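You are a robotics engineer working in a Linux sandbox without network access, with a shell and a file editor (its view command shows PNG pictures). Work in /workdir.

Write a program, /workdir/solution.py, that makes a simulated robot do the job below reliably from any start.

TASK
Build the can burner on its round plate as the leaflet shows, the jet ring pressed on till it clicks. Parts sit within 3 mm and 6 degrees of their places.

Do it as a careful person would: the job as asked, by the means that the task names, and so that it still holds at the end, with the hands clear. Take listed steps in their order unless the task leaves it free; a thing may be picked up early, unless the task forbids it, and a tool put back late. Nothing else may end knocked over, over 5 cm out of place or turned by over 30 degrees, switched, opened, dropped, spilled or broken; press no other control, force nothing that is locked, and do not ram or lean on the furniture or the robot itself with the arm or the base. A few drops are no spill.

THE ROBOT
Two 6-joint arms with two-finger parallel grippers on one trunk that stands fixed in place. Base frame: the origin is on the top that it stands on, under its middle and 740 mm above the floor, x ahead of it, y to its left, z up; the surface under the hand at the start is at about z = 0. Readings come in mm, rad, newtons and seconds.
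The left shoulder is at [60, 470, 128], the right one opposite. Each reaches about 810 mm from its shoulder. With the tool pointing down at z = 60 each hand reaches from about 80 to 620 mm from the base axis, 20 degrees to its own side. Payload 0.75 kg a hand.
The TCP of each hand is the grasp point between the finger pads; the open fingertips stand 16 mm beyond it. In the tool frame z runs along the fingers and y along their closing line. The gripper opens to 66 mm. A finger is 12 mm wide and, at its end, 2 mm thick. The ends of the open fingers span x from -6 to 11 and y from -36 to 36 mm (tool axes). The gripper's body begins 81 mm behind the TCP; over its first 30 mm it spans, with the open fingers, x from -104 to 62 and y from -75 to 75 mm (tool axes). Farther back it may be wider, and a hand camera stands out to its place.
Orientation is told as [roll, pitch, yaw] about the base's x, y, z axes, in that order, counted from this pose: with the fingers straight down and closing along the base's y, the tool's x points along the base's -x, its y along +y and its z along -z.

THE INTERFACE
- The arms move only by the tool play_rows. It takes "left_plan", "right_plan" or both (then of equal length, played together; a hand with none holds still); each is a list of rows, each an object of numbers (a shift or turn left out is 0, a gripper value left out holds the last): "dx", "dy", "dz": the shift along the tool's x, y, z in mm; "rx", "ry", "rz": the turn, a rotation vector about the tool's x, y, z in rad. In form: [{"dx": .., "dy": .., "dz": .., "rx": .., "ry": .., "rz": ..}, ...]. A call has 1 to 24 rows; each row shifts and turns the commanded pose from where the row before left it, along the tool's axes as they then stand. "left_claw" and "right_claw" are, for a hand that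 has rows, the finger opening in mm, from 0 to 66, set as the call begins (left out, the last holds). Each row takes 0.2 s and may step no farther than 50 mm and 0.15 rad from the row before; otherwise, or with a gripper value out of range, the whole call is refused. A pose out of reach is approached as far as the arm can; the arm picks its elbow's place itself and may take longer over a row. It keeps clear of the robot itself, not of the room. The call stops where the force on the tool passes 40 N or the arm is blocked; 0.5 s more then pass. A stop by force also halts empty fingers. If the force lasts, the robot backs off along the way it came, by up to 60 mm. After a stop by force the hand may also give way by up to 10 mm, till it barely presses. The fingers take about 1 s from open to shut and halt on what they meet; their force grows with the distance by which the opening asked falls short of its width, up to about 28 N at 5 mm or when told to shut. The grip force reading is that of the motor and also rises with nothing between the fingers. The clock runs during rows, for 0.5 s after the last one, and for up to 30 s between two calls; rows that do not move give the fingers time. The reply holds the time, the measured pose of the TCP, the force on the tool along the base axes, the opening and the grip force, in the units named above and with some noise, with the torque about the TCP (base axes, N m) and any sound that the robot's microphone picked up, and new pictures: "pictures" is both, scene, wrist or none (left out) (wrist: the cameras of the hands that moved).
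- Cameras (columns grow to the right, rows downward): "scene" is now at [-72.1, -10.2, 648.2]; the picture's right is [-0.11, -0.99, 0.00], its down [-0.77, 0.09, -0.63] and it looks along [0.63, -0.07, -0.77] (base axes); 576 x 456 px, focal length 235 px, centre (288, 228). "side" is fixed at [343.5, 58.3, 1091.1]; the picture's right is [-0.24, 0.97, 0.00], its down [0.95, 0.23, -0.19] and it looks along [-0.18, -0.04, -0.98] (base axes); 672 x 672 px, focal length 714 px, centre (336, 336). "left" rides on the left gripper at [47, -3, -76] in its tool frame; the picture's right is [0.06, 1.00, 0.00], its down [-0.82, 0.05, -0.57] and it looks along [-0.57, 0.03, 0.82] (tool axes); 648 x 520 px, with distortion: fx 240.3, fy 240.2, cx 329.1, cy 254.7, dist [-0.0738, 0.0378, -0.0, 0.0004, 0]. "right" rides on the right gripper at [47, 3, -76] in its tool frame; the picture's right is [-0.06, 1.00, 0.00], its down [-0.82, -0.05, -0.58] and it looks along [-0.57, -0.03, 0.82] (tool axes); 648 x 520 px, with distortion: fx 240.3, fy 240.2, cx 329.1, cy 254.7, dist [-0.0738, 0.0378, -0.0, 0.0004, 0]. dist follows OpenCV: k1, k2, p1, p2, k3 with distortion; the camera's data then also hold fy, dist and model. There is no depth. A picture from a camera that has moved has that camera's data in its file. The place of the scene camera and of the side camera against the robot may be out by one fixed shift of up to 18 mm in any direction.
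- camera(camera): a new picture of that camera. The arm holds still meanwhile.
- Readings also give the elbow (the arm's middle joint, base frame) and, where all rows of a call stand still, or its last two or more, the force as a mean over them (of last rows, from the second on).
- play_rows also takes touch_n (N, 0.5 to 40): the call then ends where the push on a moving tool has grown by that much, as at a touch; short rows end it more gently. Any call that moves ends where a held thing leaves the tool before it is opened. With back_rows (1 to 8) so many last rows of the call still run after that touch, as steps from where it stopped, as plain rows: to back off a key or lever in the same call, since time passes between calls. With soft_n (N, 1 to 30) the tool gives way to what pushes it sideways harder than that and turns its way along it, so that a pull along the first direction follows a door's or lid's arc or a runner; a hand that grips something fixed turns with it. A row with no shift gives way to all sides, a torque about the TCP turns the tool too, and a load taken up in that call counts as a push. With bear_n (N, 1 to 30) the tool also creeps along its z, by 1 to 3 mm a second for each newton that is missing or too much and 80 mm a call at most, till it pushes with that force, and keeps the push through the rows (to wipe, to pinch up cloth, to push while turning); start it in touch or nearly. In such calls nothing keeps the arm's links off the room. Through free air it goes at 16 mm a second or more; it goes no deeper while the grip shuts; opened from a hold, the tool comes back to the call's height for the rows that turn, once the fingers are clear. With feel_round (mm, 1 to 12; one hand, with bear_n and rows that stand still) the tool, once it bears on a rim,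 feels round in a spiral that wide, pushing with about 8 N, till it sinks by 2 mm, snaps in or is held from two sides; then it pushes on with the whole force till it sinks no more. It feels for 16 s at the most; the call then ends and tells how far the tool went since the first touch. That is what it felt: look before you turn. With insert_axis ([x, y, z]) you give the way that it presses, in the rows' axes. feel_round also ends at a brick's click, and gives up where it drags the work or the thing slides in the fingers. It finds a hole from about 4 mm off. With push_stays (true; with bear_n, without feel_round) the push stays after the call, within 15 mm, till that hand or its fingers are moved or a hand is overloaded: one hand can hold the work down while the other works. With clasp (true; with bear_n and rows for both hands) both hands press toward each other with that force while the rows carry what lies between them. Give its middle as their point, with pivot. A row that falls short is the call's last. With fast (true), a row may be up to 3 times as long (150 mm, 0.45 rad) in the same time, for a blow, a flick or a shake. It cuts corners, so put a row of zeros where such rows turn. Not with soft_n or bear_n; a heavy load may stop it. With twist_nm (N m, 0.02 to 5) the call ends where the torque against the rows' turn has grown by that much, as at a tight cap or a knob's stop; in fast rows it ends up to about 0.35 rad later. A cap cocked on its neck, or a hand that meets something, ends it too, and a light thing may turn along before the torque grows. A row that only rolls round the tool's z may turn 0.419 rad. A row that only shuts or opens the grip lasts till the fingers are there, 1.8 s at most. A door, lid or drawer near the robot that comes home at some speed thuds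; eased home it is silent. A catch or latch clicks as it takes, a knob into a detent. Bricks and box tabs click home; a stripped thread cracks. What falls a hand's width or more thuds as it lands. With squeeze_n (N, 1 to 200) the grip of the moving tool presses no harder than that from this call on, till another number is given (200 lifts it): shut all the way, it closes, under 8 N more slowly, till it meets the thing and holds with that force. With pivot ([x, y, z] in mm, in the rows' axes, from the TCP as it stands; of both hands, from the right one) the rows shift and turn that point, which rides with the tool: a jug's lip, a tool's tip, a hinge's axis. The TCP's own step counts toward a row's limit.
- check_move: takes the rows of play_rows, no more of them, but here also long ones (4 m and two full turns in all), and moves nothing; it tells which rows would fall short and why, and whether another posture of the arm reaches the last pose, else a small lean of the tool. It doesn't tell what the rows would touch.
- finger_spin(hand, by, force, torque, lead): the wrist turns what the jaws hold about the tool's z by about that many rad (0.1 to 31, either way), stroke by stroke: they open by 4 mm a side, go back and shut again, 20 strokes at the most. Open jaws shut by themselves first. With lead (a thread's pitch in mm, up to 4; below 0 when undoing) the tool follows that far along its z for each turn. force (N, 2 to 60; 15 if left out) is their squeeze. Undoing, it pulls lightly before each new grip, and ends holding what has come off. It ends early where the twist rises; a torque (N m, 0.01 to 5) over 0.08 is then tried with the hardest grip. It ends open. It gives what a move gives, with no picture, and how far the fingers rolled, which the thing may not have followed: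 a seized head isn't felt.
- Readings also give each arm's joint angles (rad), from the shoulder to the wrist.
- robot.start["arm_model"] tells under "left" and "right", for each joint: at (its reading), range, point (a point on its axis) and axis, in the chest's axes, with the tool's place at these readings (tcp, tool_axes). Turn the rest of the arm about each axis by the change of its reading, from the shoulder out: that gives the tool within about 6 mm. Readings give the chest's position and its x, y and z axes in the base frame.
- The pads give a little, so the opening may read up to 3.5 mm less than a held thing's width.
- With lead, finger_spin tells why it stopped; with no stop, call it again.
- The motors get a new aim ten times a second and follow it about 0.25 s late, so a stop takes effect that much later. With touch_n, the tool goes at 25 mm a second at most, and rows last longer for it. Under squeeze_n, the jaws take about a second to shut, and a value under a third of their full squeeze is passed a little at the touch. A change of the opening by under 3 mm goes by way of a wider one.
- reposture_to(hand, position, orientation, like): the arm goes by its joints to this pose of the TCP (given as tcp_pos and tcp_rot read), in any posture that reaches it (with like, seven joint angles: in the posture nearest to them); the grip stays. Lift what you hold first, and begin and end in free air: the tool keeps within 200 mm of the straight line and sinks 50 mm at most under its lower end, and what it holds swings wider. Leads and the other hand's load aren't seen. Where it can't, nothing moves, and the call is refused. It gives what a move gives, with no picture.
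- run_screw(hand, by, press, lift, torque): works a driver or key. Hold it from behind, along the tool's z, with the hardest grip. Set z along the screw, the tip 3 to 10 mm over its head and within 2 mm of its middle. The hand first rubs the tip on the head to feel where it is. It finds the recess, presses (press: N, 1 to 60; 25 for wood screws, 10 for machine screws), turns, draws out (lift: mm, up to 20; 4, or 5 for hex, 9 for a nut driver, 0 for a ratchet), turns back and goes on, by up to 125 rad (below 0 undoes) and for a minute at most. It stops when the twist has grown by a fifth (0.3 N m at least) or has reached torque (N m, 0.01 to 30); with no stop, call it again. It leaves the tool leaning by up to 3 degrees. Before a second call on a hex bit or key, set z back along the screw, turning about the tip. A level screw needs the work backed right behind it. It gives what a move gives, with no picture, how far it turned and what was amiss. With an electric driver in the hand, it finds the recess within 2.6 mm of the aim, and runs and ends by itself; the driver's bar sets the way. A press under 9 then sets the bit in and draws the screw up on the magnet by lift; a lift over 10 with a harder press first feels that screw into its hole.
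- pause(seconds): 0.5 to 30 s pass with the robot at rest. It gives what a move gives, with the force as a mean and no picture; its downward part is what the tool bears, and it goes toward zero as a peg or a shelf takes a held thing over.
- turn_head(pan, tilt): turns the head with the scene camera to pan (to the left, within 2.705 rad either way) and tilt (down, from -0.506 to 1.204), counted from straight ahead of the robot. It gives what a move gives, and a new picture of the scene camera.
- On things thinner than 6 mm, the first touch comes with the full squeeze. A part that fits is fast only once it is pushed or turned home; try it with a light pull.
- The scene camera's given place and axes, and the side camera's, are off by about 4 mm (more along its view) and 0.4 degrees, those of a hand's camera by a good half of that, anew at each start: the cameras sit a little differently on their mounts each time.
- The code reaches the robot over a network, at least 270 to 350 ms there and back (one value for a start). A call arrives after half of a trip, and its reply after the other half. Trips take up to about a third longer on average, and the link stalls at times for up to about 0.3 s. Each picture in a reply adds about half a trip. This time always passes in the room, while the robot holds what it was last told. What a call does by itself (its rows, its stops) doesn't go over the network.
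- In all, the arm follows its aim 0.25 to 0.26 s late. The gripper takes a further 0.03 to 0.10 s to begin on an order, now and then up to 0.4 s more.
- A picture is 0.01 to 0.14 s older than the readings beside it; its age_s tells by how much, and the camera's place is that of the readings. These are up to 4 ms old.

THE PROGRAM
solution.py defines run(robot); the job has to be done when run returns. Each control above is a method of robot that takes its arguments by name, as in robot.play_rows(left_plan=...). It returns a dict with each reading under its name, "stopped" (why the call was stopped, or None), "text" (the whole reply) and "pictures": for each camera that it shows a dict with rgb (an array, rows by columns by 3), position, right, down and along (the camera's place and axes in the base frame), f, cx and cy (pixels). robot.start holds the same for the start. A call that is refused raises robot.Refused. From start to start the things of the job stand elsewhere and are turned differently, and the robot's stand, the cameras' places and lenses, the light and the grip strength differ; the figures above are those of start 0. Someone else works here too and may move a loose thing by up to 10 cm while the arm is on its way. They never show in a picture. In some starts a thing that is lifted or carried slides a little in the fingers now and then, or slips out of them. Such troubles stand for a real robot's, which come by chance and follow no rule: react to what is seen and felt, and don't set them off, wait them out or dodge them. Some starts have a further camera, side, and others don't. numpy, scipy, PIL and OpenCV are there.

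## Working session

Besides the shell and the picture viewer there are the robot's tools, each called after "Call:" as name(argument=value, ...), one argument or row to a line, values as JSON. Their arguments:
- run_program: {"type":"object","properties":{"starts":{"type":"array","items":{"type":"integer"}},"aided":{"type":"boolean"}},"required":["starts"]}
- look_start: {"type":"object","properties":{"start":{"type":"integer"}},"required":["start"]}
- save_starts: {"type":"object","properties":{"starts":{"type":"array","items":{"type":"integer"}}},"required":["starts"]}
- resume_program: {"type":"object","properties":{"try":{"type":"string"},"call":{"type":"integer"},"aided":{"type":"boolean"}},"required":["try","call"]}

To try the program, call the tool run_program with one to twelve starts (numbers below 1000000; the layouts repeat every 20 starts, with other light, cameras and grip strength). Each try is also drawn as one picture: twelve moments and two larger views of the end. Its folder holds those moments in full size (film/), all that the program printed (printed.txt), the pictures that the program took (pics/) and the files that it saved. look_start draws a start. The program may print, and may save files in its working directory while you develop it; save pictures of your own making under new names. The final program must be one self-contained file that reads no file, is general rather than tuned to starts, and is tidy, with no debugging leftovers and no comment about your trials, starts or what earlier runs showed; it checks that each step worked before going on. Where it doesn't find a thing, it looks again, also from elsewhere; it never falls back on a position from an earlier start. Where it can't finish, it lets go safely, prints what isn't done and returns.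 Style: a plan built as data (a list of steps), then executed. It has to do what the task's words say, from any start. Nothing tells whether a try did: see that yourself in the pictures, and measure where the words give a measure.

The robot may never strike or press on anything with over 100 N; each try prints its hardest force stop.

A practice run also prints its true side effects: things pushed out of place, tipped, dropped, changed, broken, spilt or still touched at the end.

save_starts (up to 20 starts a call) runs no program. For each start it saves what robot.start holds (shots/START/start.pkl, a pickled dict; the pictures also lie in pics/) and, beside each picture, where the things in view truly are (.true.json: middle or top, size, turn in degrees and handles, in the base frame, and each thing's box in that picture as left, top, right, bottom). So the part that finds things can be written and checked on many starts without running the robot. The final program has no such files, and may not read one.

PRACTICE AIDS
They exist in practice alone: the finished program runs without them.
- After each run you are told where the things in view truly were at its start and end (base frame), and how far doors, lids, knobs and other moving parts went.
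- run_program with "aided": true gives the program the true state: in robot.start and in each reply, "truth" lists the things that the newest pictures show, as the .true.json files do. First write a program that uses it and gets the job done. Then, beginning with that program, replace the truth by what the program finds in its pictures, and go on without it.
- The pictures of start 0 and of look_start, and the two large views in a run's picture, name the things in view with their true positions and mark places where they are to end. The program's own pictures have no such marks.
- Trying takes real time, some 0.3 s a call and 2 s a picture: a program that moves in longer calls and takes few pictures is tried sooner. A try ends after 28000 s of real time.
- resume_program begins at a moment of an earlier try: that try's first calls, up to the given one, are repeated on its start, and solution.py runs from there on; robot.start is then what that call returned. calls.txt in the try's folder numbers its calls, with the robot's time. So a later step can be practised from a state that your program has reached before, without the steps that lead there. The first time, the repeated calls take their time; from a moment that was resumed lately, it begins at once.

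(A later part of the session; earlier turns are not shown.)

View /workdir/v/all_scene0.png

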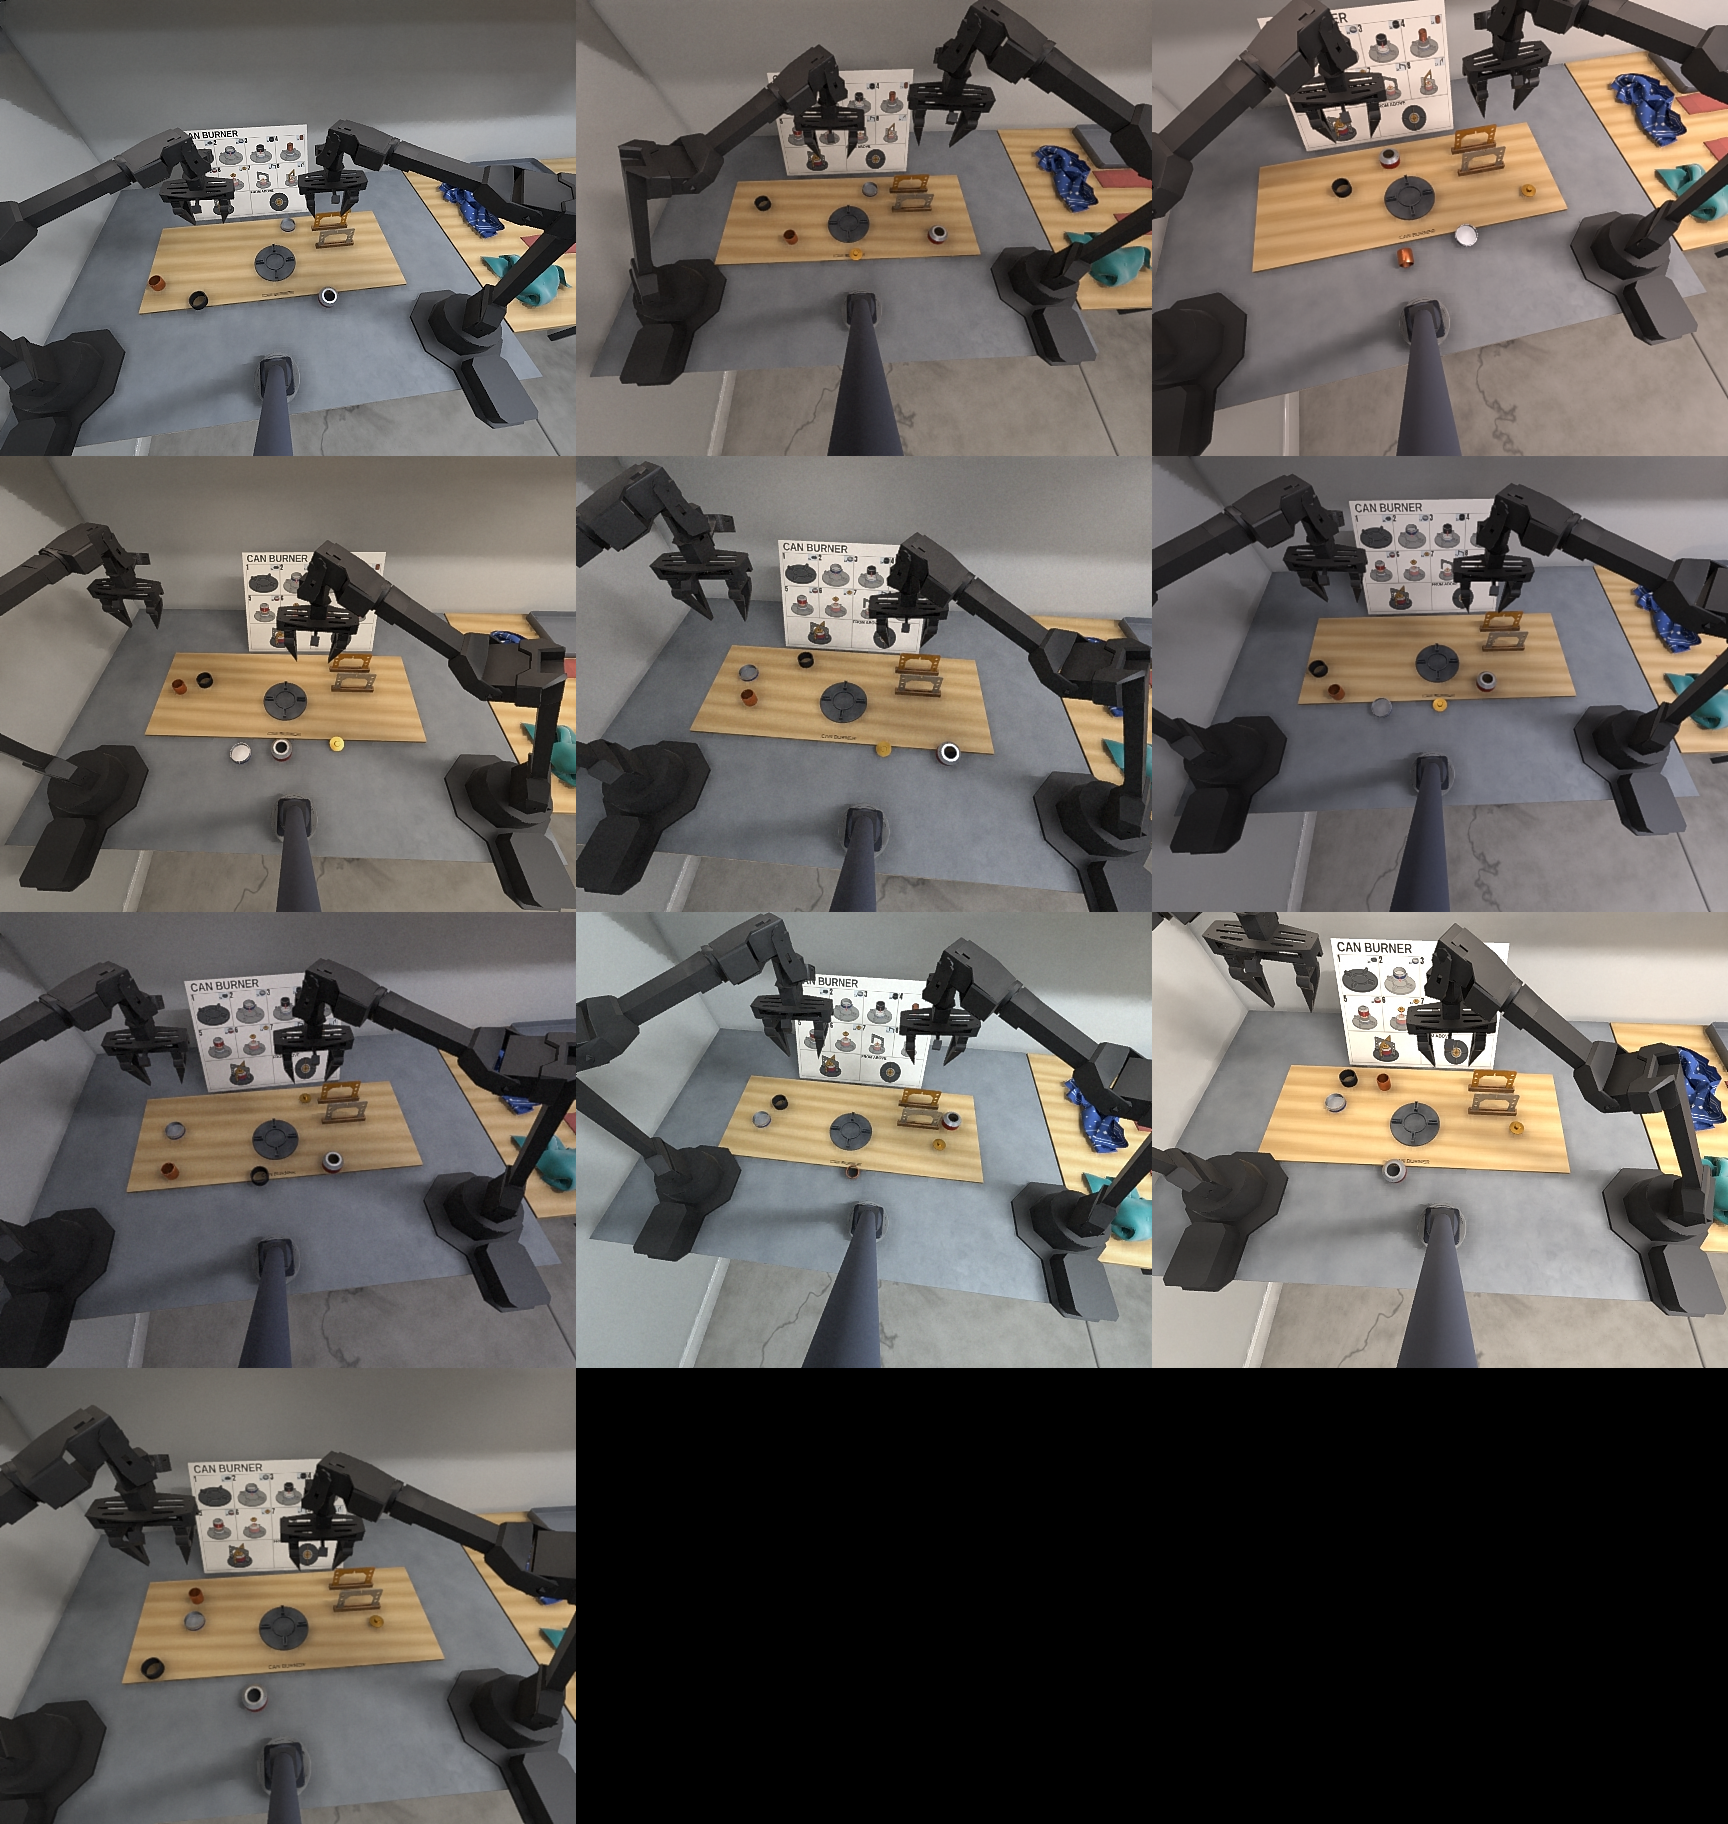

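View /workdir/v/all_scene1.png

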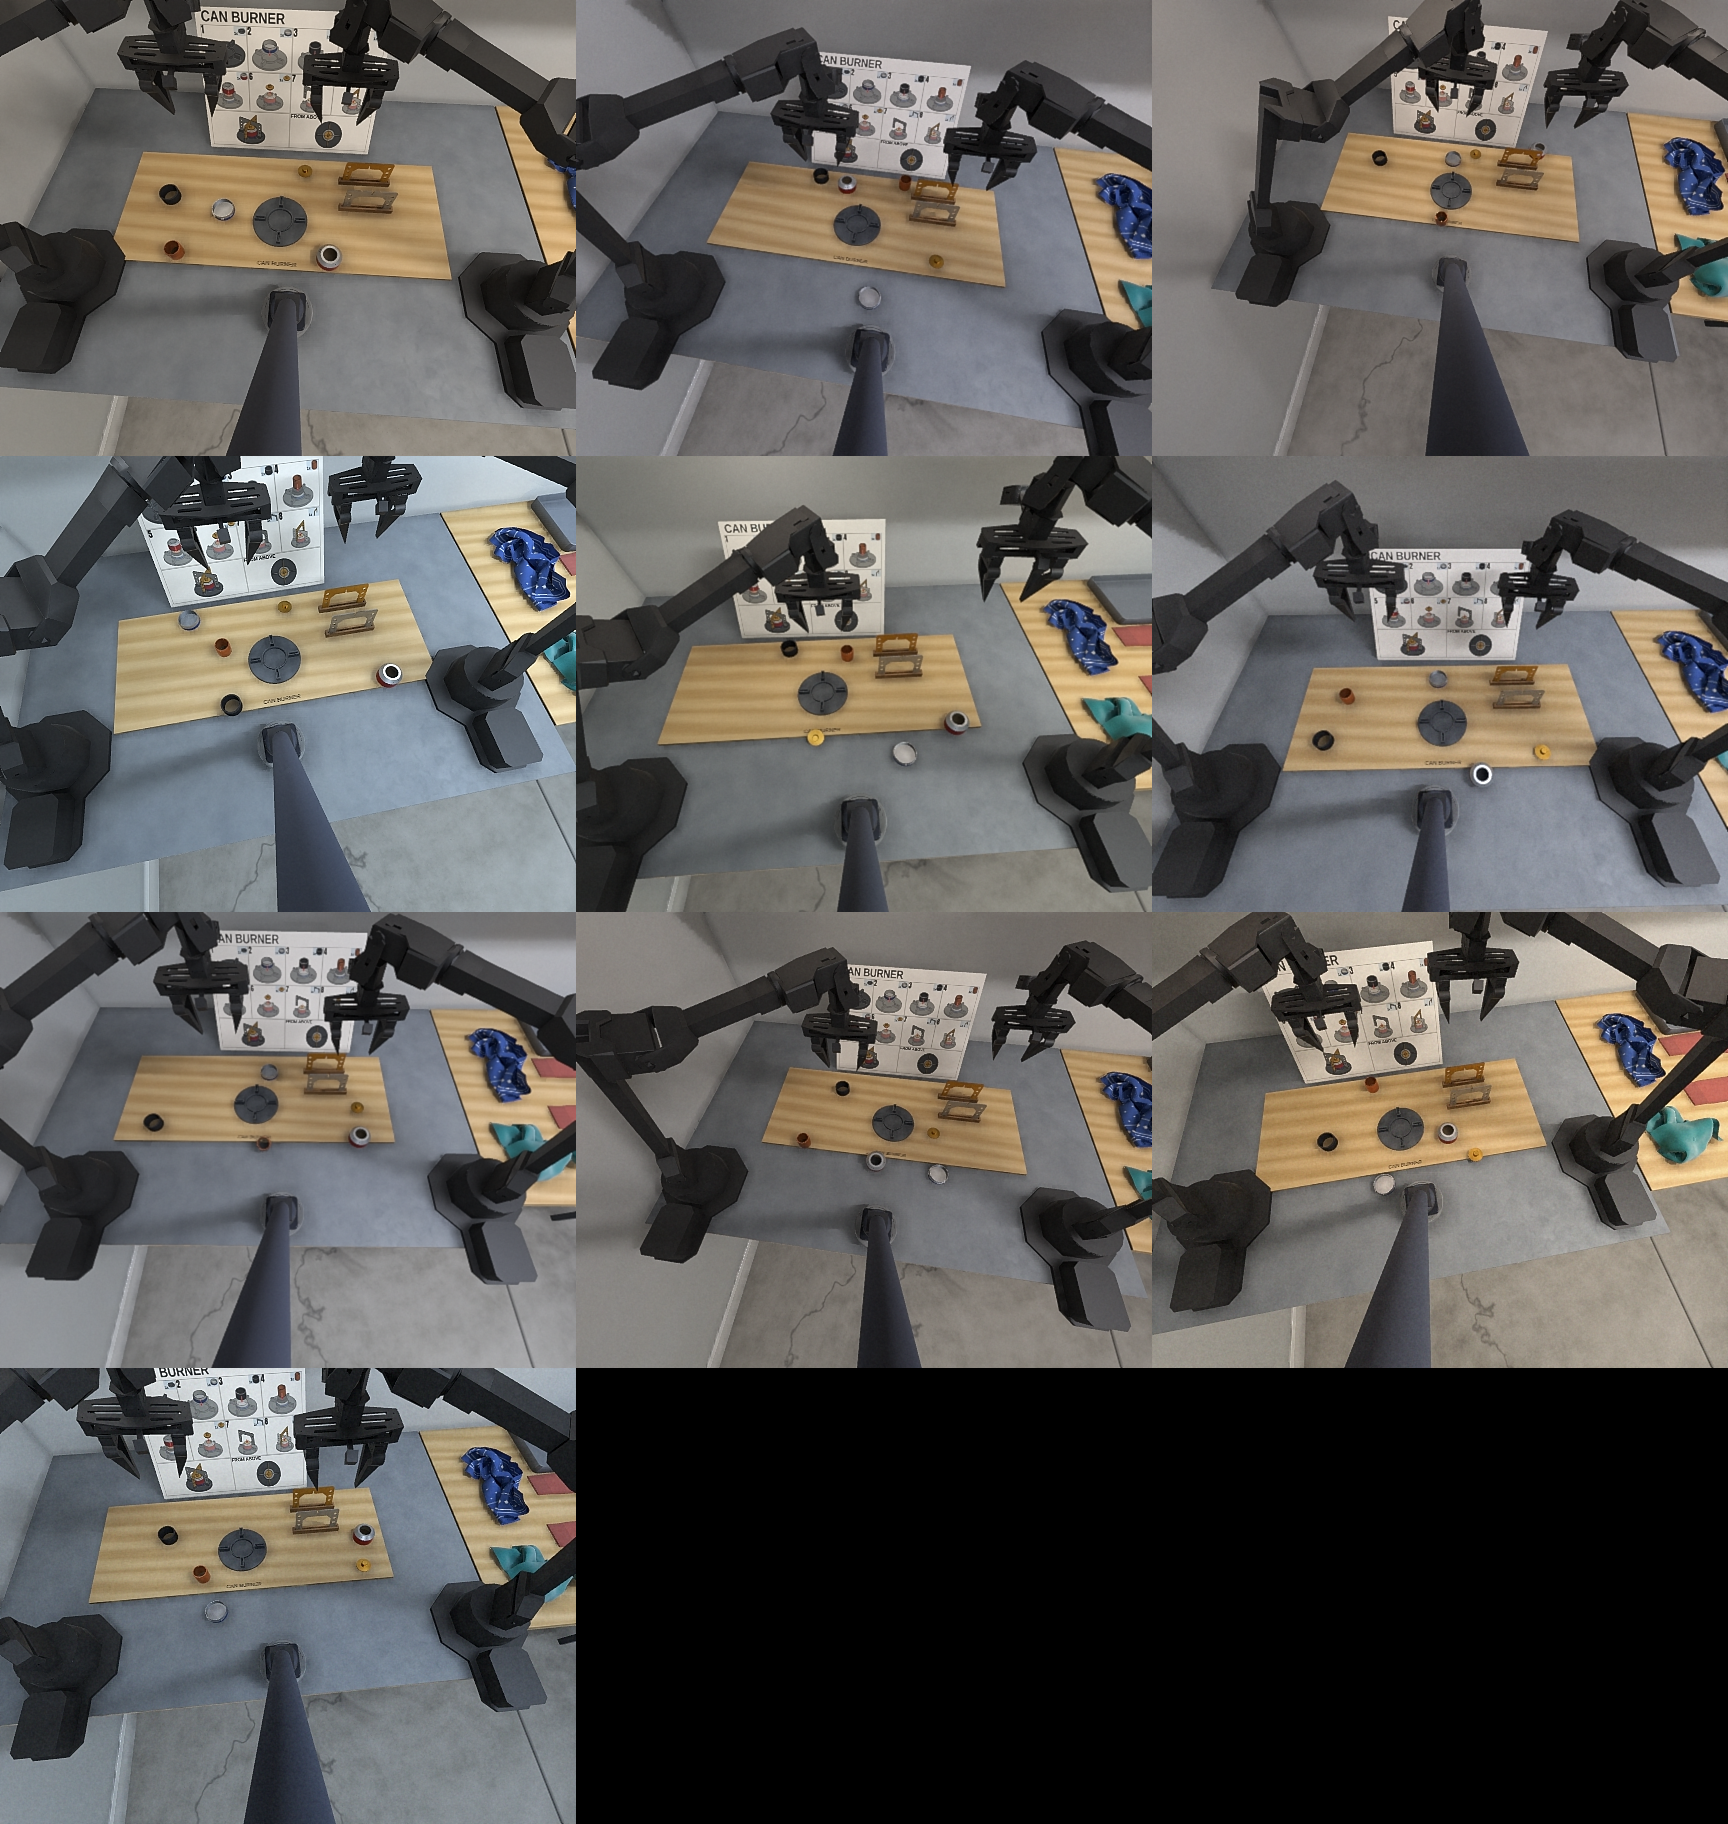

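```bash
cd /workdir; cat > lib0.py <<'E'
import numpy as np, cv2, pickle, json
from scipy.spatial.transform import Rotation as Rot
R0=np.diag([-1.,1.,-1.])
np.set_printoptions(precision=2,suppress=True,linewidth=200)
def rpy(r): return Rot.from_euler('xyz',r).as_matrix()@R0
def torpy(R): return Rot.from_matrix(R@R0).as_euler('xyz')
class Arm:
    def __init__(s,robot,side):
        s.robot=robot; s.side=side; s.take(robot.start); s.cp=s.p.copy(); s.cR=s.R.copy()
    def take(s,r):
        s.r=r; s.p=np.array(r[s.side+'_tcp_pos']); s.R=rpy(r[s.side+'_tcp_rot']); s.F=np.array(r[s.side+'_contact_force']); s.w=r[s.side+'_gripper_width']
    def rows(s,p,R,step=30,rstep=0.14):
        rv=Rot.from_matrix(s.cR.T@R).as_rotvec(); d=np.array(p)-s.cp
        n=max(1,int(np.ceil(max(np.linalg.norm(d)/step,np.linalg.norm(rv)/rstep))))
        out=[];Rc=s.cR.copy()
        for i in range(n):
            dl=Rc.T@d/n
            out.append(dict(zip(('dx','dy','dz','rx','ry','rz'),map(float,[*dl,*(rv/n)]))))
            Rc=Rc@Rot.from_rotvec(rv/n).as_matrix()
        return out
    def go(s,p,R=None,step=30,claw=None,still=0,pics=None,**kw):
        R=s.cR if R is None else R
        rows=s.rows(p,R,step)+[{}]*still
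        while rows:
            a={s.side+'_plan':rows[:24]}; rows=rows[24:]
            if claw is not None: a[s.side+'_claw']=claw
            if pics and not rows: a['pictures']=pics
            r=s.robot.play_rows(**a,**kw); s.take(r)
            if r['stopped']: break
        s.cp=np.array(p,float); s.cR=R
        print(s.side,'t',r['time'],'cmd',s.cp,torpy(R),'got-cmd',s.p-s.cp,np.degrees(Rot.from_matrix(s.R@R.T).as_rotvec()),'F',s.F,'w',s.w,r['stopped'])
        return r
E
cat lib0.py > solution.py; cat >> solution.py <<'E'
def run(robot):
    print(robot.start.get('truth'))
    L=Arm(robot,'left');R=Arm(robot,'right')
    r=L.go(L.cp); print(r['text']); print(list(r))
    L.go(L.cp)
    L.go(L.cp+[0,0,30]);L.go(L.cp);L.go(L.cp)
    R.go([250,-300,250])
    for y in (150,46,-50):
      for z,x in ((230,520),(150,480)):
        r=L.go([x-20,y,z],rpy([0,-0.35,0]),pics='wrist')
    L.go([440,46,100],rpy([0,-0.35,0]),pics='wrist')
    L.go([440,140,80],rpy([0,-0.35,0]),pics='wrist')
    L.go([400,46,200],rpy([0,-0.,0]),pics='both')
    L.go([309,-20,120],rpy([0,-0.,0]),pics='wrist')
    L.go([309,-20,70],rpy([0,-0.,0]),pics='wrist')
    L.go([250,300,250])
    R.go([300,-220,150],rpy([0,0,0]),pics='wrist')
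    R.go([280,-220,80],rpy([0,0,0]),pics='wrist')
    R.go([280,-220,150])
    R.go([390,-220,130],rpy([0,0,0]),pics='wrist')
    R.go([452,-77,130]);R.go([452,-77,65],pics='wrist');R.go([452,-77,150])
    R.go([510,-305,150]);R.go([510,-305,65],pics='wrist');R.go([510,-305,150])
    R.go([177,-158,150]);R.go([177,-158,75],pics='wrist');R.go([177,-158,150])
    R.go([250,-300,250])
    L.go([207,198,150]);L.go([207,198,70],pics='wrist');L.go([207,198,150])
    L.go([271,321,150]);r=L.go([271,321,75],pics='wrist');L.go([271,321,150],pics='scene')
    print(r['text']); print(r.get('truth'))
E
```

```text
(no output)
```

Call:
run_program(
  starts=[0],
  aided=true,
)

```text
start 0: the program ran to its end; ended at 66 s after 38 calls; force stops 1, the hardest at 41 N; side effects: none; picture: runs/002_start0/film.png
truly, at the start (base frame, mm): blue fuel cup middle [452.0, -77.0, 18.0], turned 64.0 degrees; black felt wick middle [207.0, 198.0, 22.0], turned -5.0 degrees; copper inner wall middle [271.0, 321.0, 26.0], turned -178.0 degrees; brass filler plug middle [510.0, -305.0, 11.0], turned -63.0 degrees; steel pot support middle [355.0, -220.0, 48.0], turned -90.0 degrees; brass pot support middle [430.0, -220.0, 48.0], turned -90.0 degrees; red jet ring middle [177.0, -158.0, 21.0], turned -20.0 degrees; steel priming plate middle [309.0, -20.0, 20.0], turned -90.0 degrees; can burner board middle [344.0, -20.0, 12.0], turned -90.0 degrees; can burner leaflet middle [617.0, 46.0, 133.0], turned -90.0 degrees
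truly, at the end (base frame, mm): blue fuel cup middle [452.0, -76.0, 18.0], turned 64.0 degrees; black felt wick middle [168.0, 211.0, 13.0], turned 83.0 degrees; copper inner wall middle [271.0, 322.0, 26.0], turned -178.0 degrees; brass filler plug middle [510.0, -305.0, 11.0], turned -63.0 degrees; steel pot support middle [355.0, -219.0, 48.0], turned -90.0 degrees; brass pot support middle [430.0, -219.0, 48.0], turned -90.0 degrees; red jet ring middle [177.0, -158.0, 21.0], turned -19.0 degrees; steel priming plate middle [308.0, -17.0, 20.0], turned -91.0 degrees; can burner board middle [344.0, -19.0, 12.0], turned -90.0 degrees
ft t 62.7 cmd [271. 321. 150.] [0. 0. 0.] got-cmd [-15.4  16.4 -28.2] [-2.83 -0.85 -2.83] F [ 7.4 -5.2 -0.1] w 66.0 None
left t 64.1 cmd [271. 321.  75.] [0. 0. 0.] got-cmd [-14.2  14.9 -23.1] [-3.01 -1.14 -2.55] F [ 0.5 -0.4  3.3] w 66.0 None
left t 65.7 cmd [271. 321. 150.] [0. 0. 0.] got-cmd [-20.7  20.1 -31.6] [-2.7  -0.05 -2.7 ] F [ 0.7 -0.1 -6.4] w 66.0 None
time: 64.1
left_tcp_pos: [256.8, 335.9, 51.9]
left_tcp_rot: [-0.052, -0.021, -0.044]
left_contact_force: [0.5, -0.4, 3.3]
left_wrist_torque: [0.18, 0.12, -0.1]
left_gripper_width: 66.0
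left_grasp_force: 0.0
left_joint angles: [0.569, -0.225, 0.0, 2.45, 0.047, 0.874, 0.494]
left_elbow: [51.9, 475.1, 434.1]
right_tcp_pos: [248.9, -299.0, 246.1]
right_tcp_rot: [-0.003, 0.012, 0.0]
right_contact_force: [-2.0, -1.6, -1.1]
right_wrist_torque: [0.1, -0.04, 0.01]
right_gripper_width: 66.0
right_grasp_force: 0.0
right_joint angles: [0.731, -0.337, 0.0, 1.857, 0.007, 1.632, 0.73]
right_elbow: [28.0, -498.9, 431.0]
left joints allow a turn about the tool's z of: [3.491, -2.443]
chest position: [-0.1, -0.1, 128.1]
chest axes: [[1.0, 0.0, 0.0], [0.0, 1.0, 0.0], [0.0, 0.0, 1.0]]
head pan, tilt: [-0.115, 0.885]
stops so far: 2, the hardest at 41 N
[{'name': 'blue fuel cup', 'centre': [452.0, -76.0, 18.0], 'size': [53.0, 53.0, 18.0], 'yaw': 64.0, 'tilt': 0, 'foot_top_z': [9.0, 27.0]}, {'name': 'black felt wick', 'centre': [168.0, 211.0, 13.0], 'size': [45.0, 45.0, 26.0], 'yaw': 83.0, 'tilt': 0, 'foot_top_z': [0.0, 26.0]}, {'name': 'copper inner wall', 'centre': [271.0, 322.0, 26.0], 'size': [35.0, 35.0, 34.0], 'yaw': -178.0, 'tilt': 0, 'foot_top_z': [9.0, 43.0]}, {'name': 'brass filler plug', 'centre': [510.0, -305.0, 11.0], 'size': [37.0, 37.0, 20.0], 'yaw': -63.0, 'tilt': 4, 'foot_top_z': [-1.0, 23.0]}, {'name': 'steel pot support', 'centre': [355.0, -219.0, 48.0], 'size': [110.0, 2.0, 78.0], 'yaw': -90.0, 'tilt': 2, 'foot_top_z': [9.0, 87.0]}, {'name': 'brass pot support', 'centre': [430.0, -219.0, 48.0], 'size': [110.0, 2.0, 78.0], 'yaw': -90.0, 'tilt': 2, 'foot_top_z': [9.0, 87.0]}, {'name': 'red jet ring', 'centre': [177.0, -158.0, 21.0], 'size': [55.0, 55.0, 30.0], 'yaw': -19.0, 'tilt': 12, 'foot_top_z': [-2.0, 43.0]}, {'name': 'steel priming plate', 'centre': [308.0, -17.0, 20.0], 'size': [128.0, 128.0, 21.0], 'yaw': -91.0, 'tilt': 0, 'foot_top_z': [9.0, 30.0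]}, {'name': 'can burner board', 'centre': [344.0, -19.0, 12.0], 'size': [760.0, 300.0, 23.0], 'yaw': -90.0, 'tilt': 0, 'foot_top_z': [0.0, 23.0]}]
```

```bash
cd /workdir; ls runs runs/002_start0 runs/002_start0/*/; cut -c1-220 runs/002_start0/printed.txt | sed -n 18,62p; head -8 runs/002_start0/calls.txt
```

```text
runs:
002_start0

runs/002_start0:
calls.txt
film
film.png
pics
printed.txt
solution.py

runs/002_start0/film/:
00_0s.png
01_5s.png
02_11s.png
03_21s.png
04_23s.png
05_30s.png
06_37s.png
07_42s.png
08_48s.png
09_59s.png
10_66s.png
11_66s.png

runs/002_start0/pics/:
000_left.json
000_left.png
000_right.json
000_right.png
000_scene.json
000_scene.png
000_side.json
000_side.png
008_left.json
008_left.png
009_left.json
009_left.png
011_left.json
011_left.png
012_left.json
012_left.png
013_left.json
013_left.png
015_left.json
015_left.png
016_left.json
016_left.png
017_left.json
017_left.png
019_left.json
019_left.png
019_scene.json
019_scene.png
020_left.json
020_left.png
021_left.json
021_left.png
024_right.json
024_right.png
025_right.json
025_right.png
027_right.json
027_right.png
030_right.json
030_right.png
034_right.json
034_right.png
038_right.json
038_right.png
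043_left.json
043_left.png
047_left.json
047_left.png
048_scene.json
048_scene.png
right_gripper_width: 66.0
right_grasp_force: 0.1
right_joint angles: [0.885, 0.159, 0.0, 1.398, 0.002, 1.599, 0.878]
right_elbow: [127.1, -388.1, 415.0]
left joints allow a turn about the tool's z of: [3.84, -2.094]
chest position: [-0.1, -0.1, 128.1]
chest axes: [[1.0, 0.0, 0.0], [0.0, 1.0, 0.0], [0.0, 0.0, 1.0]]
head pan, tilt: [-0.115, 0.885]
['stopped', 'text', 'time', 'left_tcp_pos', 'left_tcp_rot', 'left_contact_force', 'left_mean force', 'left_wrist_torque', 'left_gripper_width', 'left_grasp_force', 'left_joint angles', 'left_elbow', 'right_tcp_pos', 'rig
left t 2.0 cmd [325.7 134.8 218.6] [ 0.01  0.01 -0.  ] got-cmd [ 0.3 -0.5 -0.1] [-0.11  0.    0.  ] F [ 4.1 -4.7  2.9] w 66.0 None
left t 3.0 cmd [325.7 134.8 248.6] [ 0.01  0.01 -0.  ] got-cmd [-0.3  0.3  1.2] [-0.4  -0.28 -0.11] F [-8.4  9.7 -6.2] w 66.0 None
left t 4.0 cmd [325.7 134.8 248.6] [ 0.01  0.01 -0.  ] got-cmd [-0.3  0.4  2. ] [-0.17 -0.11 -0.11] F [-8.1 10.3 -7.1] w 66.0 None
left t 5.0 cmd [325.7 134.8 248.6] [ 0.01  0.01 -0.  ] got-cmd [-0.3  0.3  2. ] [-0.17 -0.11 -0.11] F [-7.1 10.  -6.8] w 66.0 None
right t 7.1 cmd [ 250. -300.  250.] [-0.01  0.01  0.01] got-cmd [ 1.7  2.2 -0.4] [ 0.34 -0.17 -0.  ] F [5.4 5.2 3.2] w 66.0 None
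left t 9.1 cmd [500. 150. 230.] [ 0.   -0.35  0.  ] got-cmd [-1.7  1.   0.8] [-0.11  0.74 -0.04] F [-11.8  11.2  -5.1] w 66.0 None
left t 10.7 cmd [460. 150. 150.] [ 0.   -0.35  0.  ] got-cmd [ 0.7 -2.2 -8.4] [0.65 1.14 0.06] F [ 12.6 -12.6   0.3] w 66.0 None
left t 12.6 cmd [500.  46. 230.] [ 0.   -0.35  0.  ] got-cmd [ -8.9  22.9 -17.4] [-0.22  0.17 -0.08] F [-4.8  6.2  0. ] w 66.0 None
left t 14.3 cmd [460.  46. 150.] [ 0.   -0.35  0.  ] got-cmd [ -9.5  22.5 -31.4] [ 1.03  1.14 -0.04] F [ 14.  -17.   -0.3] w 66.0 None
left t 15.9 cmd [500. -50. 230.] [ 0.   -0.35  0.  ] got-cmd [-31.   74.8 -57.8] [-0.27 -0.06  0.02] F [-3.9  4.3  0.9] w 66.0 None
left t 17.7 cmd [460. -50. 150.] [ 0.   -0.35  0.  ] got-cmd [-32.2  75.  -73.7] [ 1.03  0.85 -0.21] F [ 13.8 -19.   -1.1] w 66.0 None
left t 19.4 cmd [440.  46. 100.] [ 0.   -0.35  0.  ] got-cmd [-30.5  73.3 -69.3] [ 0.54  0.69 -0.09] F [  9.4 -12.2  -3.5] w 66.0 None
left t 21.2 cmd [440. 140.  80.] [ 0.   -0.35  0.  ] got-cmd [-35.5  51.5 -52.7] [-1.57 -1.01 -2.3 ] F [  5.8 -10.2   4.4] w 65.1 None
left t 23.4 cmd [400.  46. 200.] [0. 0. 0.] got-cmd [-32.4  76.2 -61.3] [-0.17 -0.29 -0.23] F [-8.6  9.8 -2.9] w 66.0 None
left t 25.5 cmd [309. -20. 120.] [0. 0. 0.] got-cmd [-30.1  73.4 -56.9] [-0.69 -0.51 -0.29] F [ 0.7 -1.5  3.8] w 66.0 None
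left t 26.9 cmd [309. -20.  70.] [0. 0. 0.] got-cmd [-27.3  67.9 -38. ] [-2.13 -1.18 -1.23] F [-1.8  2.7 25.5] w 64.5 None
left t 30.4 cmd [250. 300. 250.] [0. 0. 0.] got-cmd [-19.6  33.9 -88.1] [-0.17  0.    0.  ] F [-2.2  4.3 -0.9] w 66.0 stopped in row 13 (left hand): the arm was blocked; the commanded pose is now the measured one
right t 32.3 cmd [ 300. -220.  150.] [0. 0. 0.] got-cmd [-2.6 -2.2  0.3] [-0.11  0.4   0.11] F [-5.4 -6.9 -1.4] w 66.0 None
right t 33.9 cmd [ 280. -220.   80.] [0. 0. 0.] got-cmd [1.1 1.9 4. ] [ 0.52 -0.06  0.11] F [0.2 0.  4.9] w 66.0 None
right t 35.4 cmd [ 280. -220.  150.] [0. 0. 0.] got-cmd [-0.3  0.7 -7.6] [-0.52  0.8   0.12] F [ 1.8  1.8 -5.9] w 66.0 None
right t 37.0 cmd [ 390. -220.  130.] [0. 0. 0.] got-cmd [-1.2 -0.6 -0.3] [ 0.17  0.29 -0.  ] F [-8.3 -6.2 -2.3] w 66.0 None
right t 39.2 cmd [452. -77. 130.] [0. 0. 0.] got-cmd [-0.9  0.  -4.4] [0.11 0.52 0.17] F [-14.9 -14.5  -4.4] w 66.0 None
right t 40.6 cmd [452. -77.  65.] [0. 0. 0.] got-cmd [1.6 2.5 1.2] [0.29 0.29 0.11] F [2.6 2.5 3.9] w 66.0 None
right t 42.2 cmd [452. -77. 150.] [0. 0. 0.] got-cmd [ 0.1  0.6 -2.9] [0.23 0.4  0.17] F [-14.8 -15.6  -5.4] w 66.0 None
right t 44.6 cmd [ 510. -305.  150.] [0. 0. 0.] got-cmd [  0.5  -0.5 -13.5] [ 0.    1.66 -0.29] F [17.1  6.3  2. ] w 66.0 None
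right t 46.0 cmd [ 510. -305.   65.] [0. 0. 0.] got-cmd [-0.4  0.8  1.5] [ 0.52  0.23 -0.17] F [1.6 0.2 4.2] w 66.0 None
right t 47.6 cmd [ 510. -305.  150.] [0. 0. 0.] got-cmd [ -2.6   0.4 -16.2] [-0.11  2.01  0.  ] F [ 2.   0.4 -6.1] w 66.0 None
right t 51.0 cmd [ 177. -158.  150.] [0. 0. 0.] got-cmd [-0.3  1.1 -4. ] [-0.52  0.4   0.12] F [ 3.   7.8 -0.1] w 66.0 None
right t 52.4 cmd [ 177. -158.   75.] [0. 0. 0.] got-cmd [-0.5  1.   4. ] [ 0.52 -0.11  0.  ] F [0.8 0.3 3.8] w 66.0 None
right t 54.0 cmd [ 177. -158.  150.] [0. 0. 0.] got-cmd [-1.1 -0.9 -7.3] [-0.8  0.4  0. ] F [ 1.4  1.1 -6.9] w 66.0 None
right t 56.2 cmd [ 250. -300.  250.] [0. 0. 0.] got-cmd [-1.5  1.2 -5.2] [-0.29  0.69  0.  ] F [ 0.8  1.8 -5.5] w 66.0 None
left t 58.0 cmd [207. 198. 150.] [0. 0. 0.] got-cmd [-18.1  31.1 -86.3] [-0.12 -0.29 -0.52] F [-1.   3.7  2. ] w 66.0 None
left t 59.4 cmd [207. 198.  70.] [0. 0. 0.] got-cmd [-22.5  22.9 -26.8] [-1.79 -0.65 -2.53] F [ 0.1 -0.3 -6.8] w 66.0 stopped in row 3 (left hand): the force on the tool passed its limit at 41 N (the readings are from af
left t 60.9 cmd [207. 198. 150.] [0. 0. 0.] got-cmd [-23.3  25.2 -28.2] [-1.96 -0.53 -2.82] F [ 1.  -2.  -6.2] w 66.0 None
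left t 62.7 cmd [271. 321. 150.] [0. 0. 0.] got-cmd [-15.4  16.4 -28.2] [-2.83 -0.85 -2.83] F [ 7.4 -5.2 -0.1] w 66.0 None
left t 64.1 cmd [271. 321.  75.] [0. 0. 0.] got-cmd [-14.2  14.9 -23.1] [-3.01 -1.14 -2.55] F [ 0.5 -0.4  3.3] w 66.0 None
1 1.0 s play_rows
2 2.0 s play_rows
3 3.0 s play_rows
4 4.0 s play_rows
5 5.0 s play_rows
6 7.1 s play_rows
7 9.1 s play_rows
8 10.7 s play_rows
```

View /workdir/runs/002_start0/film.png

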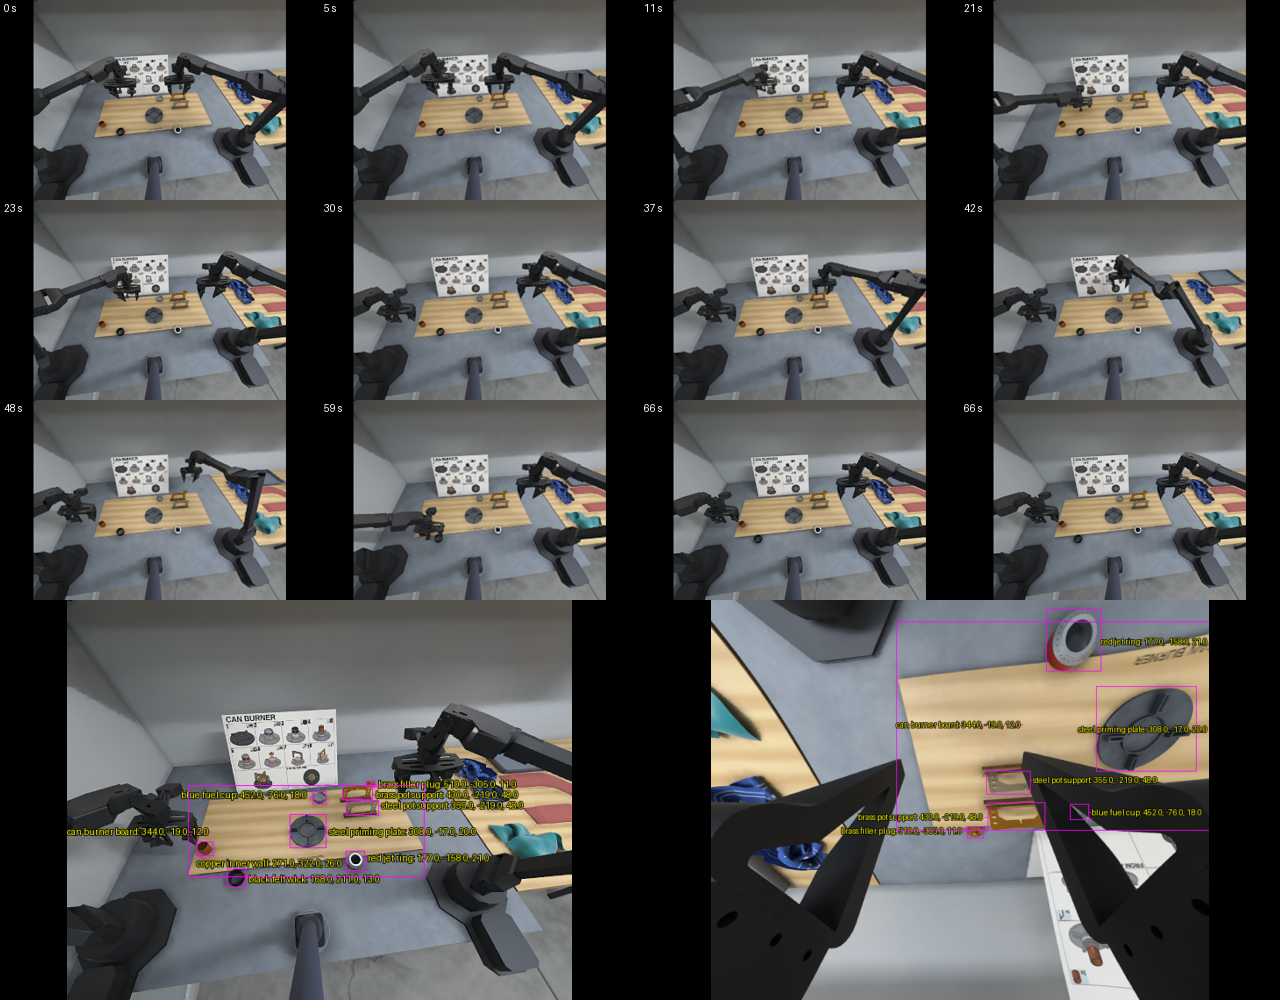

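```bash
cd /workdir; cat > mont.py <<'E'
import sys,cv2,numpy as np
# usage: mont.py out cols scale rot180 crop(l,t,r,b or -) files...
out,cols,sc,rot,crop=sys.argv[1:6]; cols=int(cols); sc=float(sc)
ims=[]
for f in sys.argv[6:]:
    im=cv2.imread(f)
    if crop!='-':
        l,t,r,b=map(int,crop.split(',')); im=im[t:b,l:r]
    if rot=='1': im=im[::-1,::-1]
    im=cv2.resize(im,None,fx=sc,fy=sc,interpolation=cv2.INTER_CUBIC if sc>1 else cv2.INTER_AREA)
    cv2.putText(im,f.split('/')[-1][:-4],(4,14),0,0.45,(0,255,255),1)
    ims.append(im)
h=max(i.shape[0] for i in ims);w=max(i.shape[1] for i in ims)
ims=[cv2.copyMakeBorder(i,0,h-i.shape[0],0,w-i.shape[1],0) for i in ims]
while len(ims)%cols: ims.append(ims[0]*0)
cv2.imwrite(out,np.vstack([np.hstack(ims[i:i+cols]) for i in range(0,len(ims),cols)]))
E
P=runs/002_start0/pics; python3 mont.py v/a.png 2 1.3 1 - $P/008_left.png $P/011_left.png $P/012_left.png $P/030_right.png
python3 mont.py v/b.png 3 1 0 0,0,648,400 $P/020_left.png $P/024_right.png $P/025_right.png $P/027_right.png  $P/030_right.png $P/034_right.png $P/038_right.png $P/043_left.png $P/047_left.png
```

```text
(no output)
```

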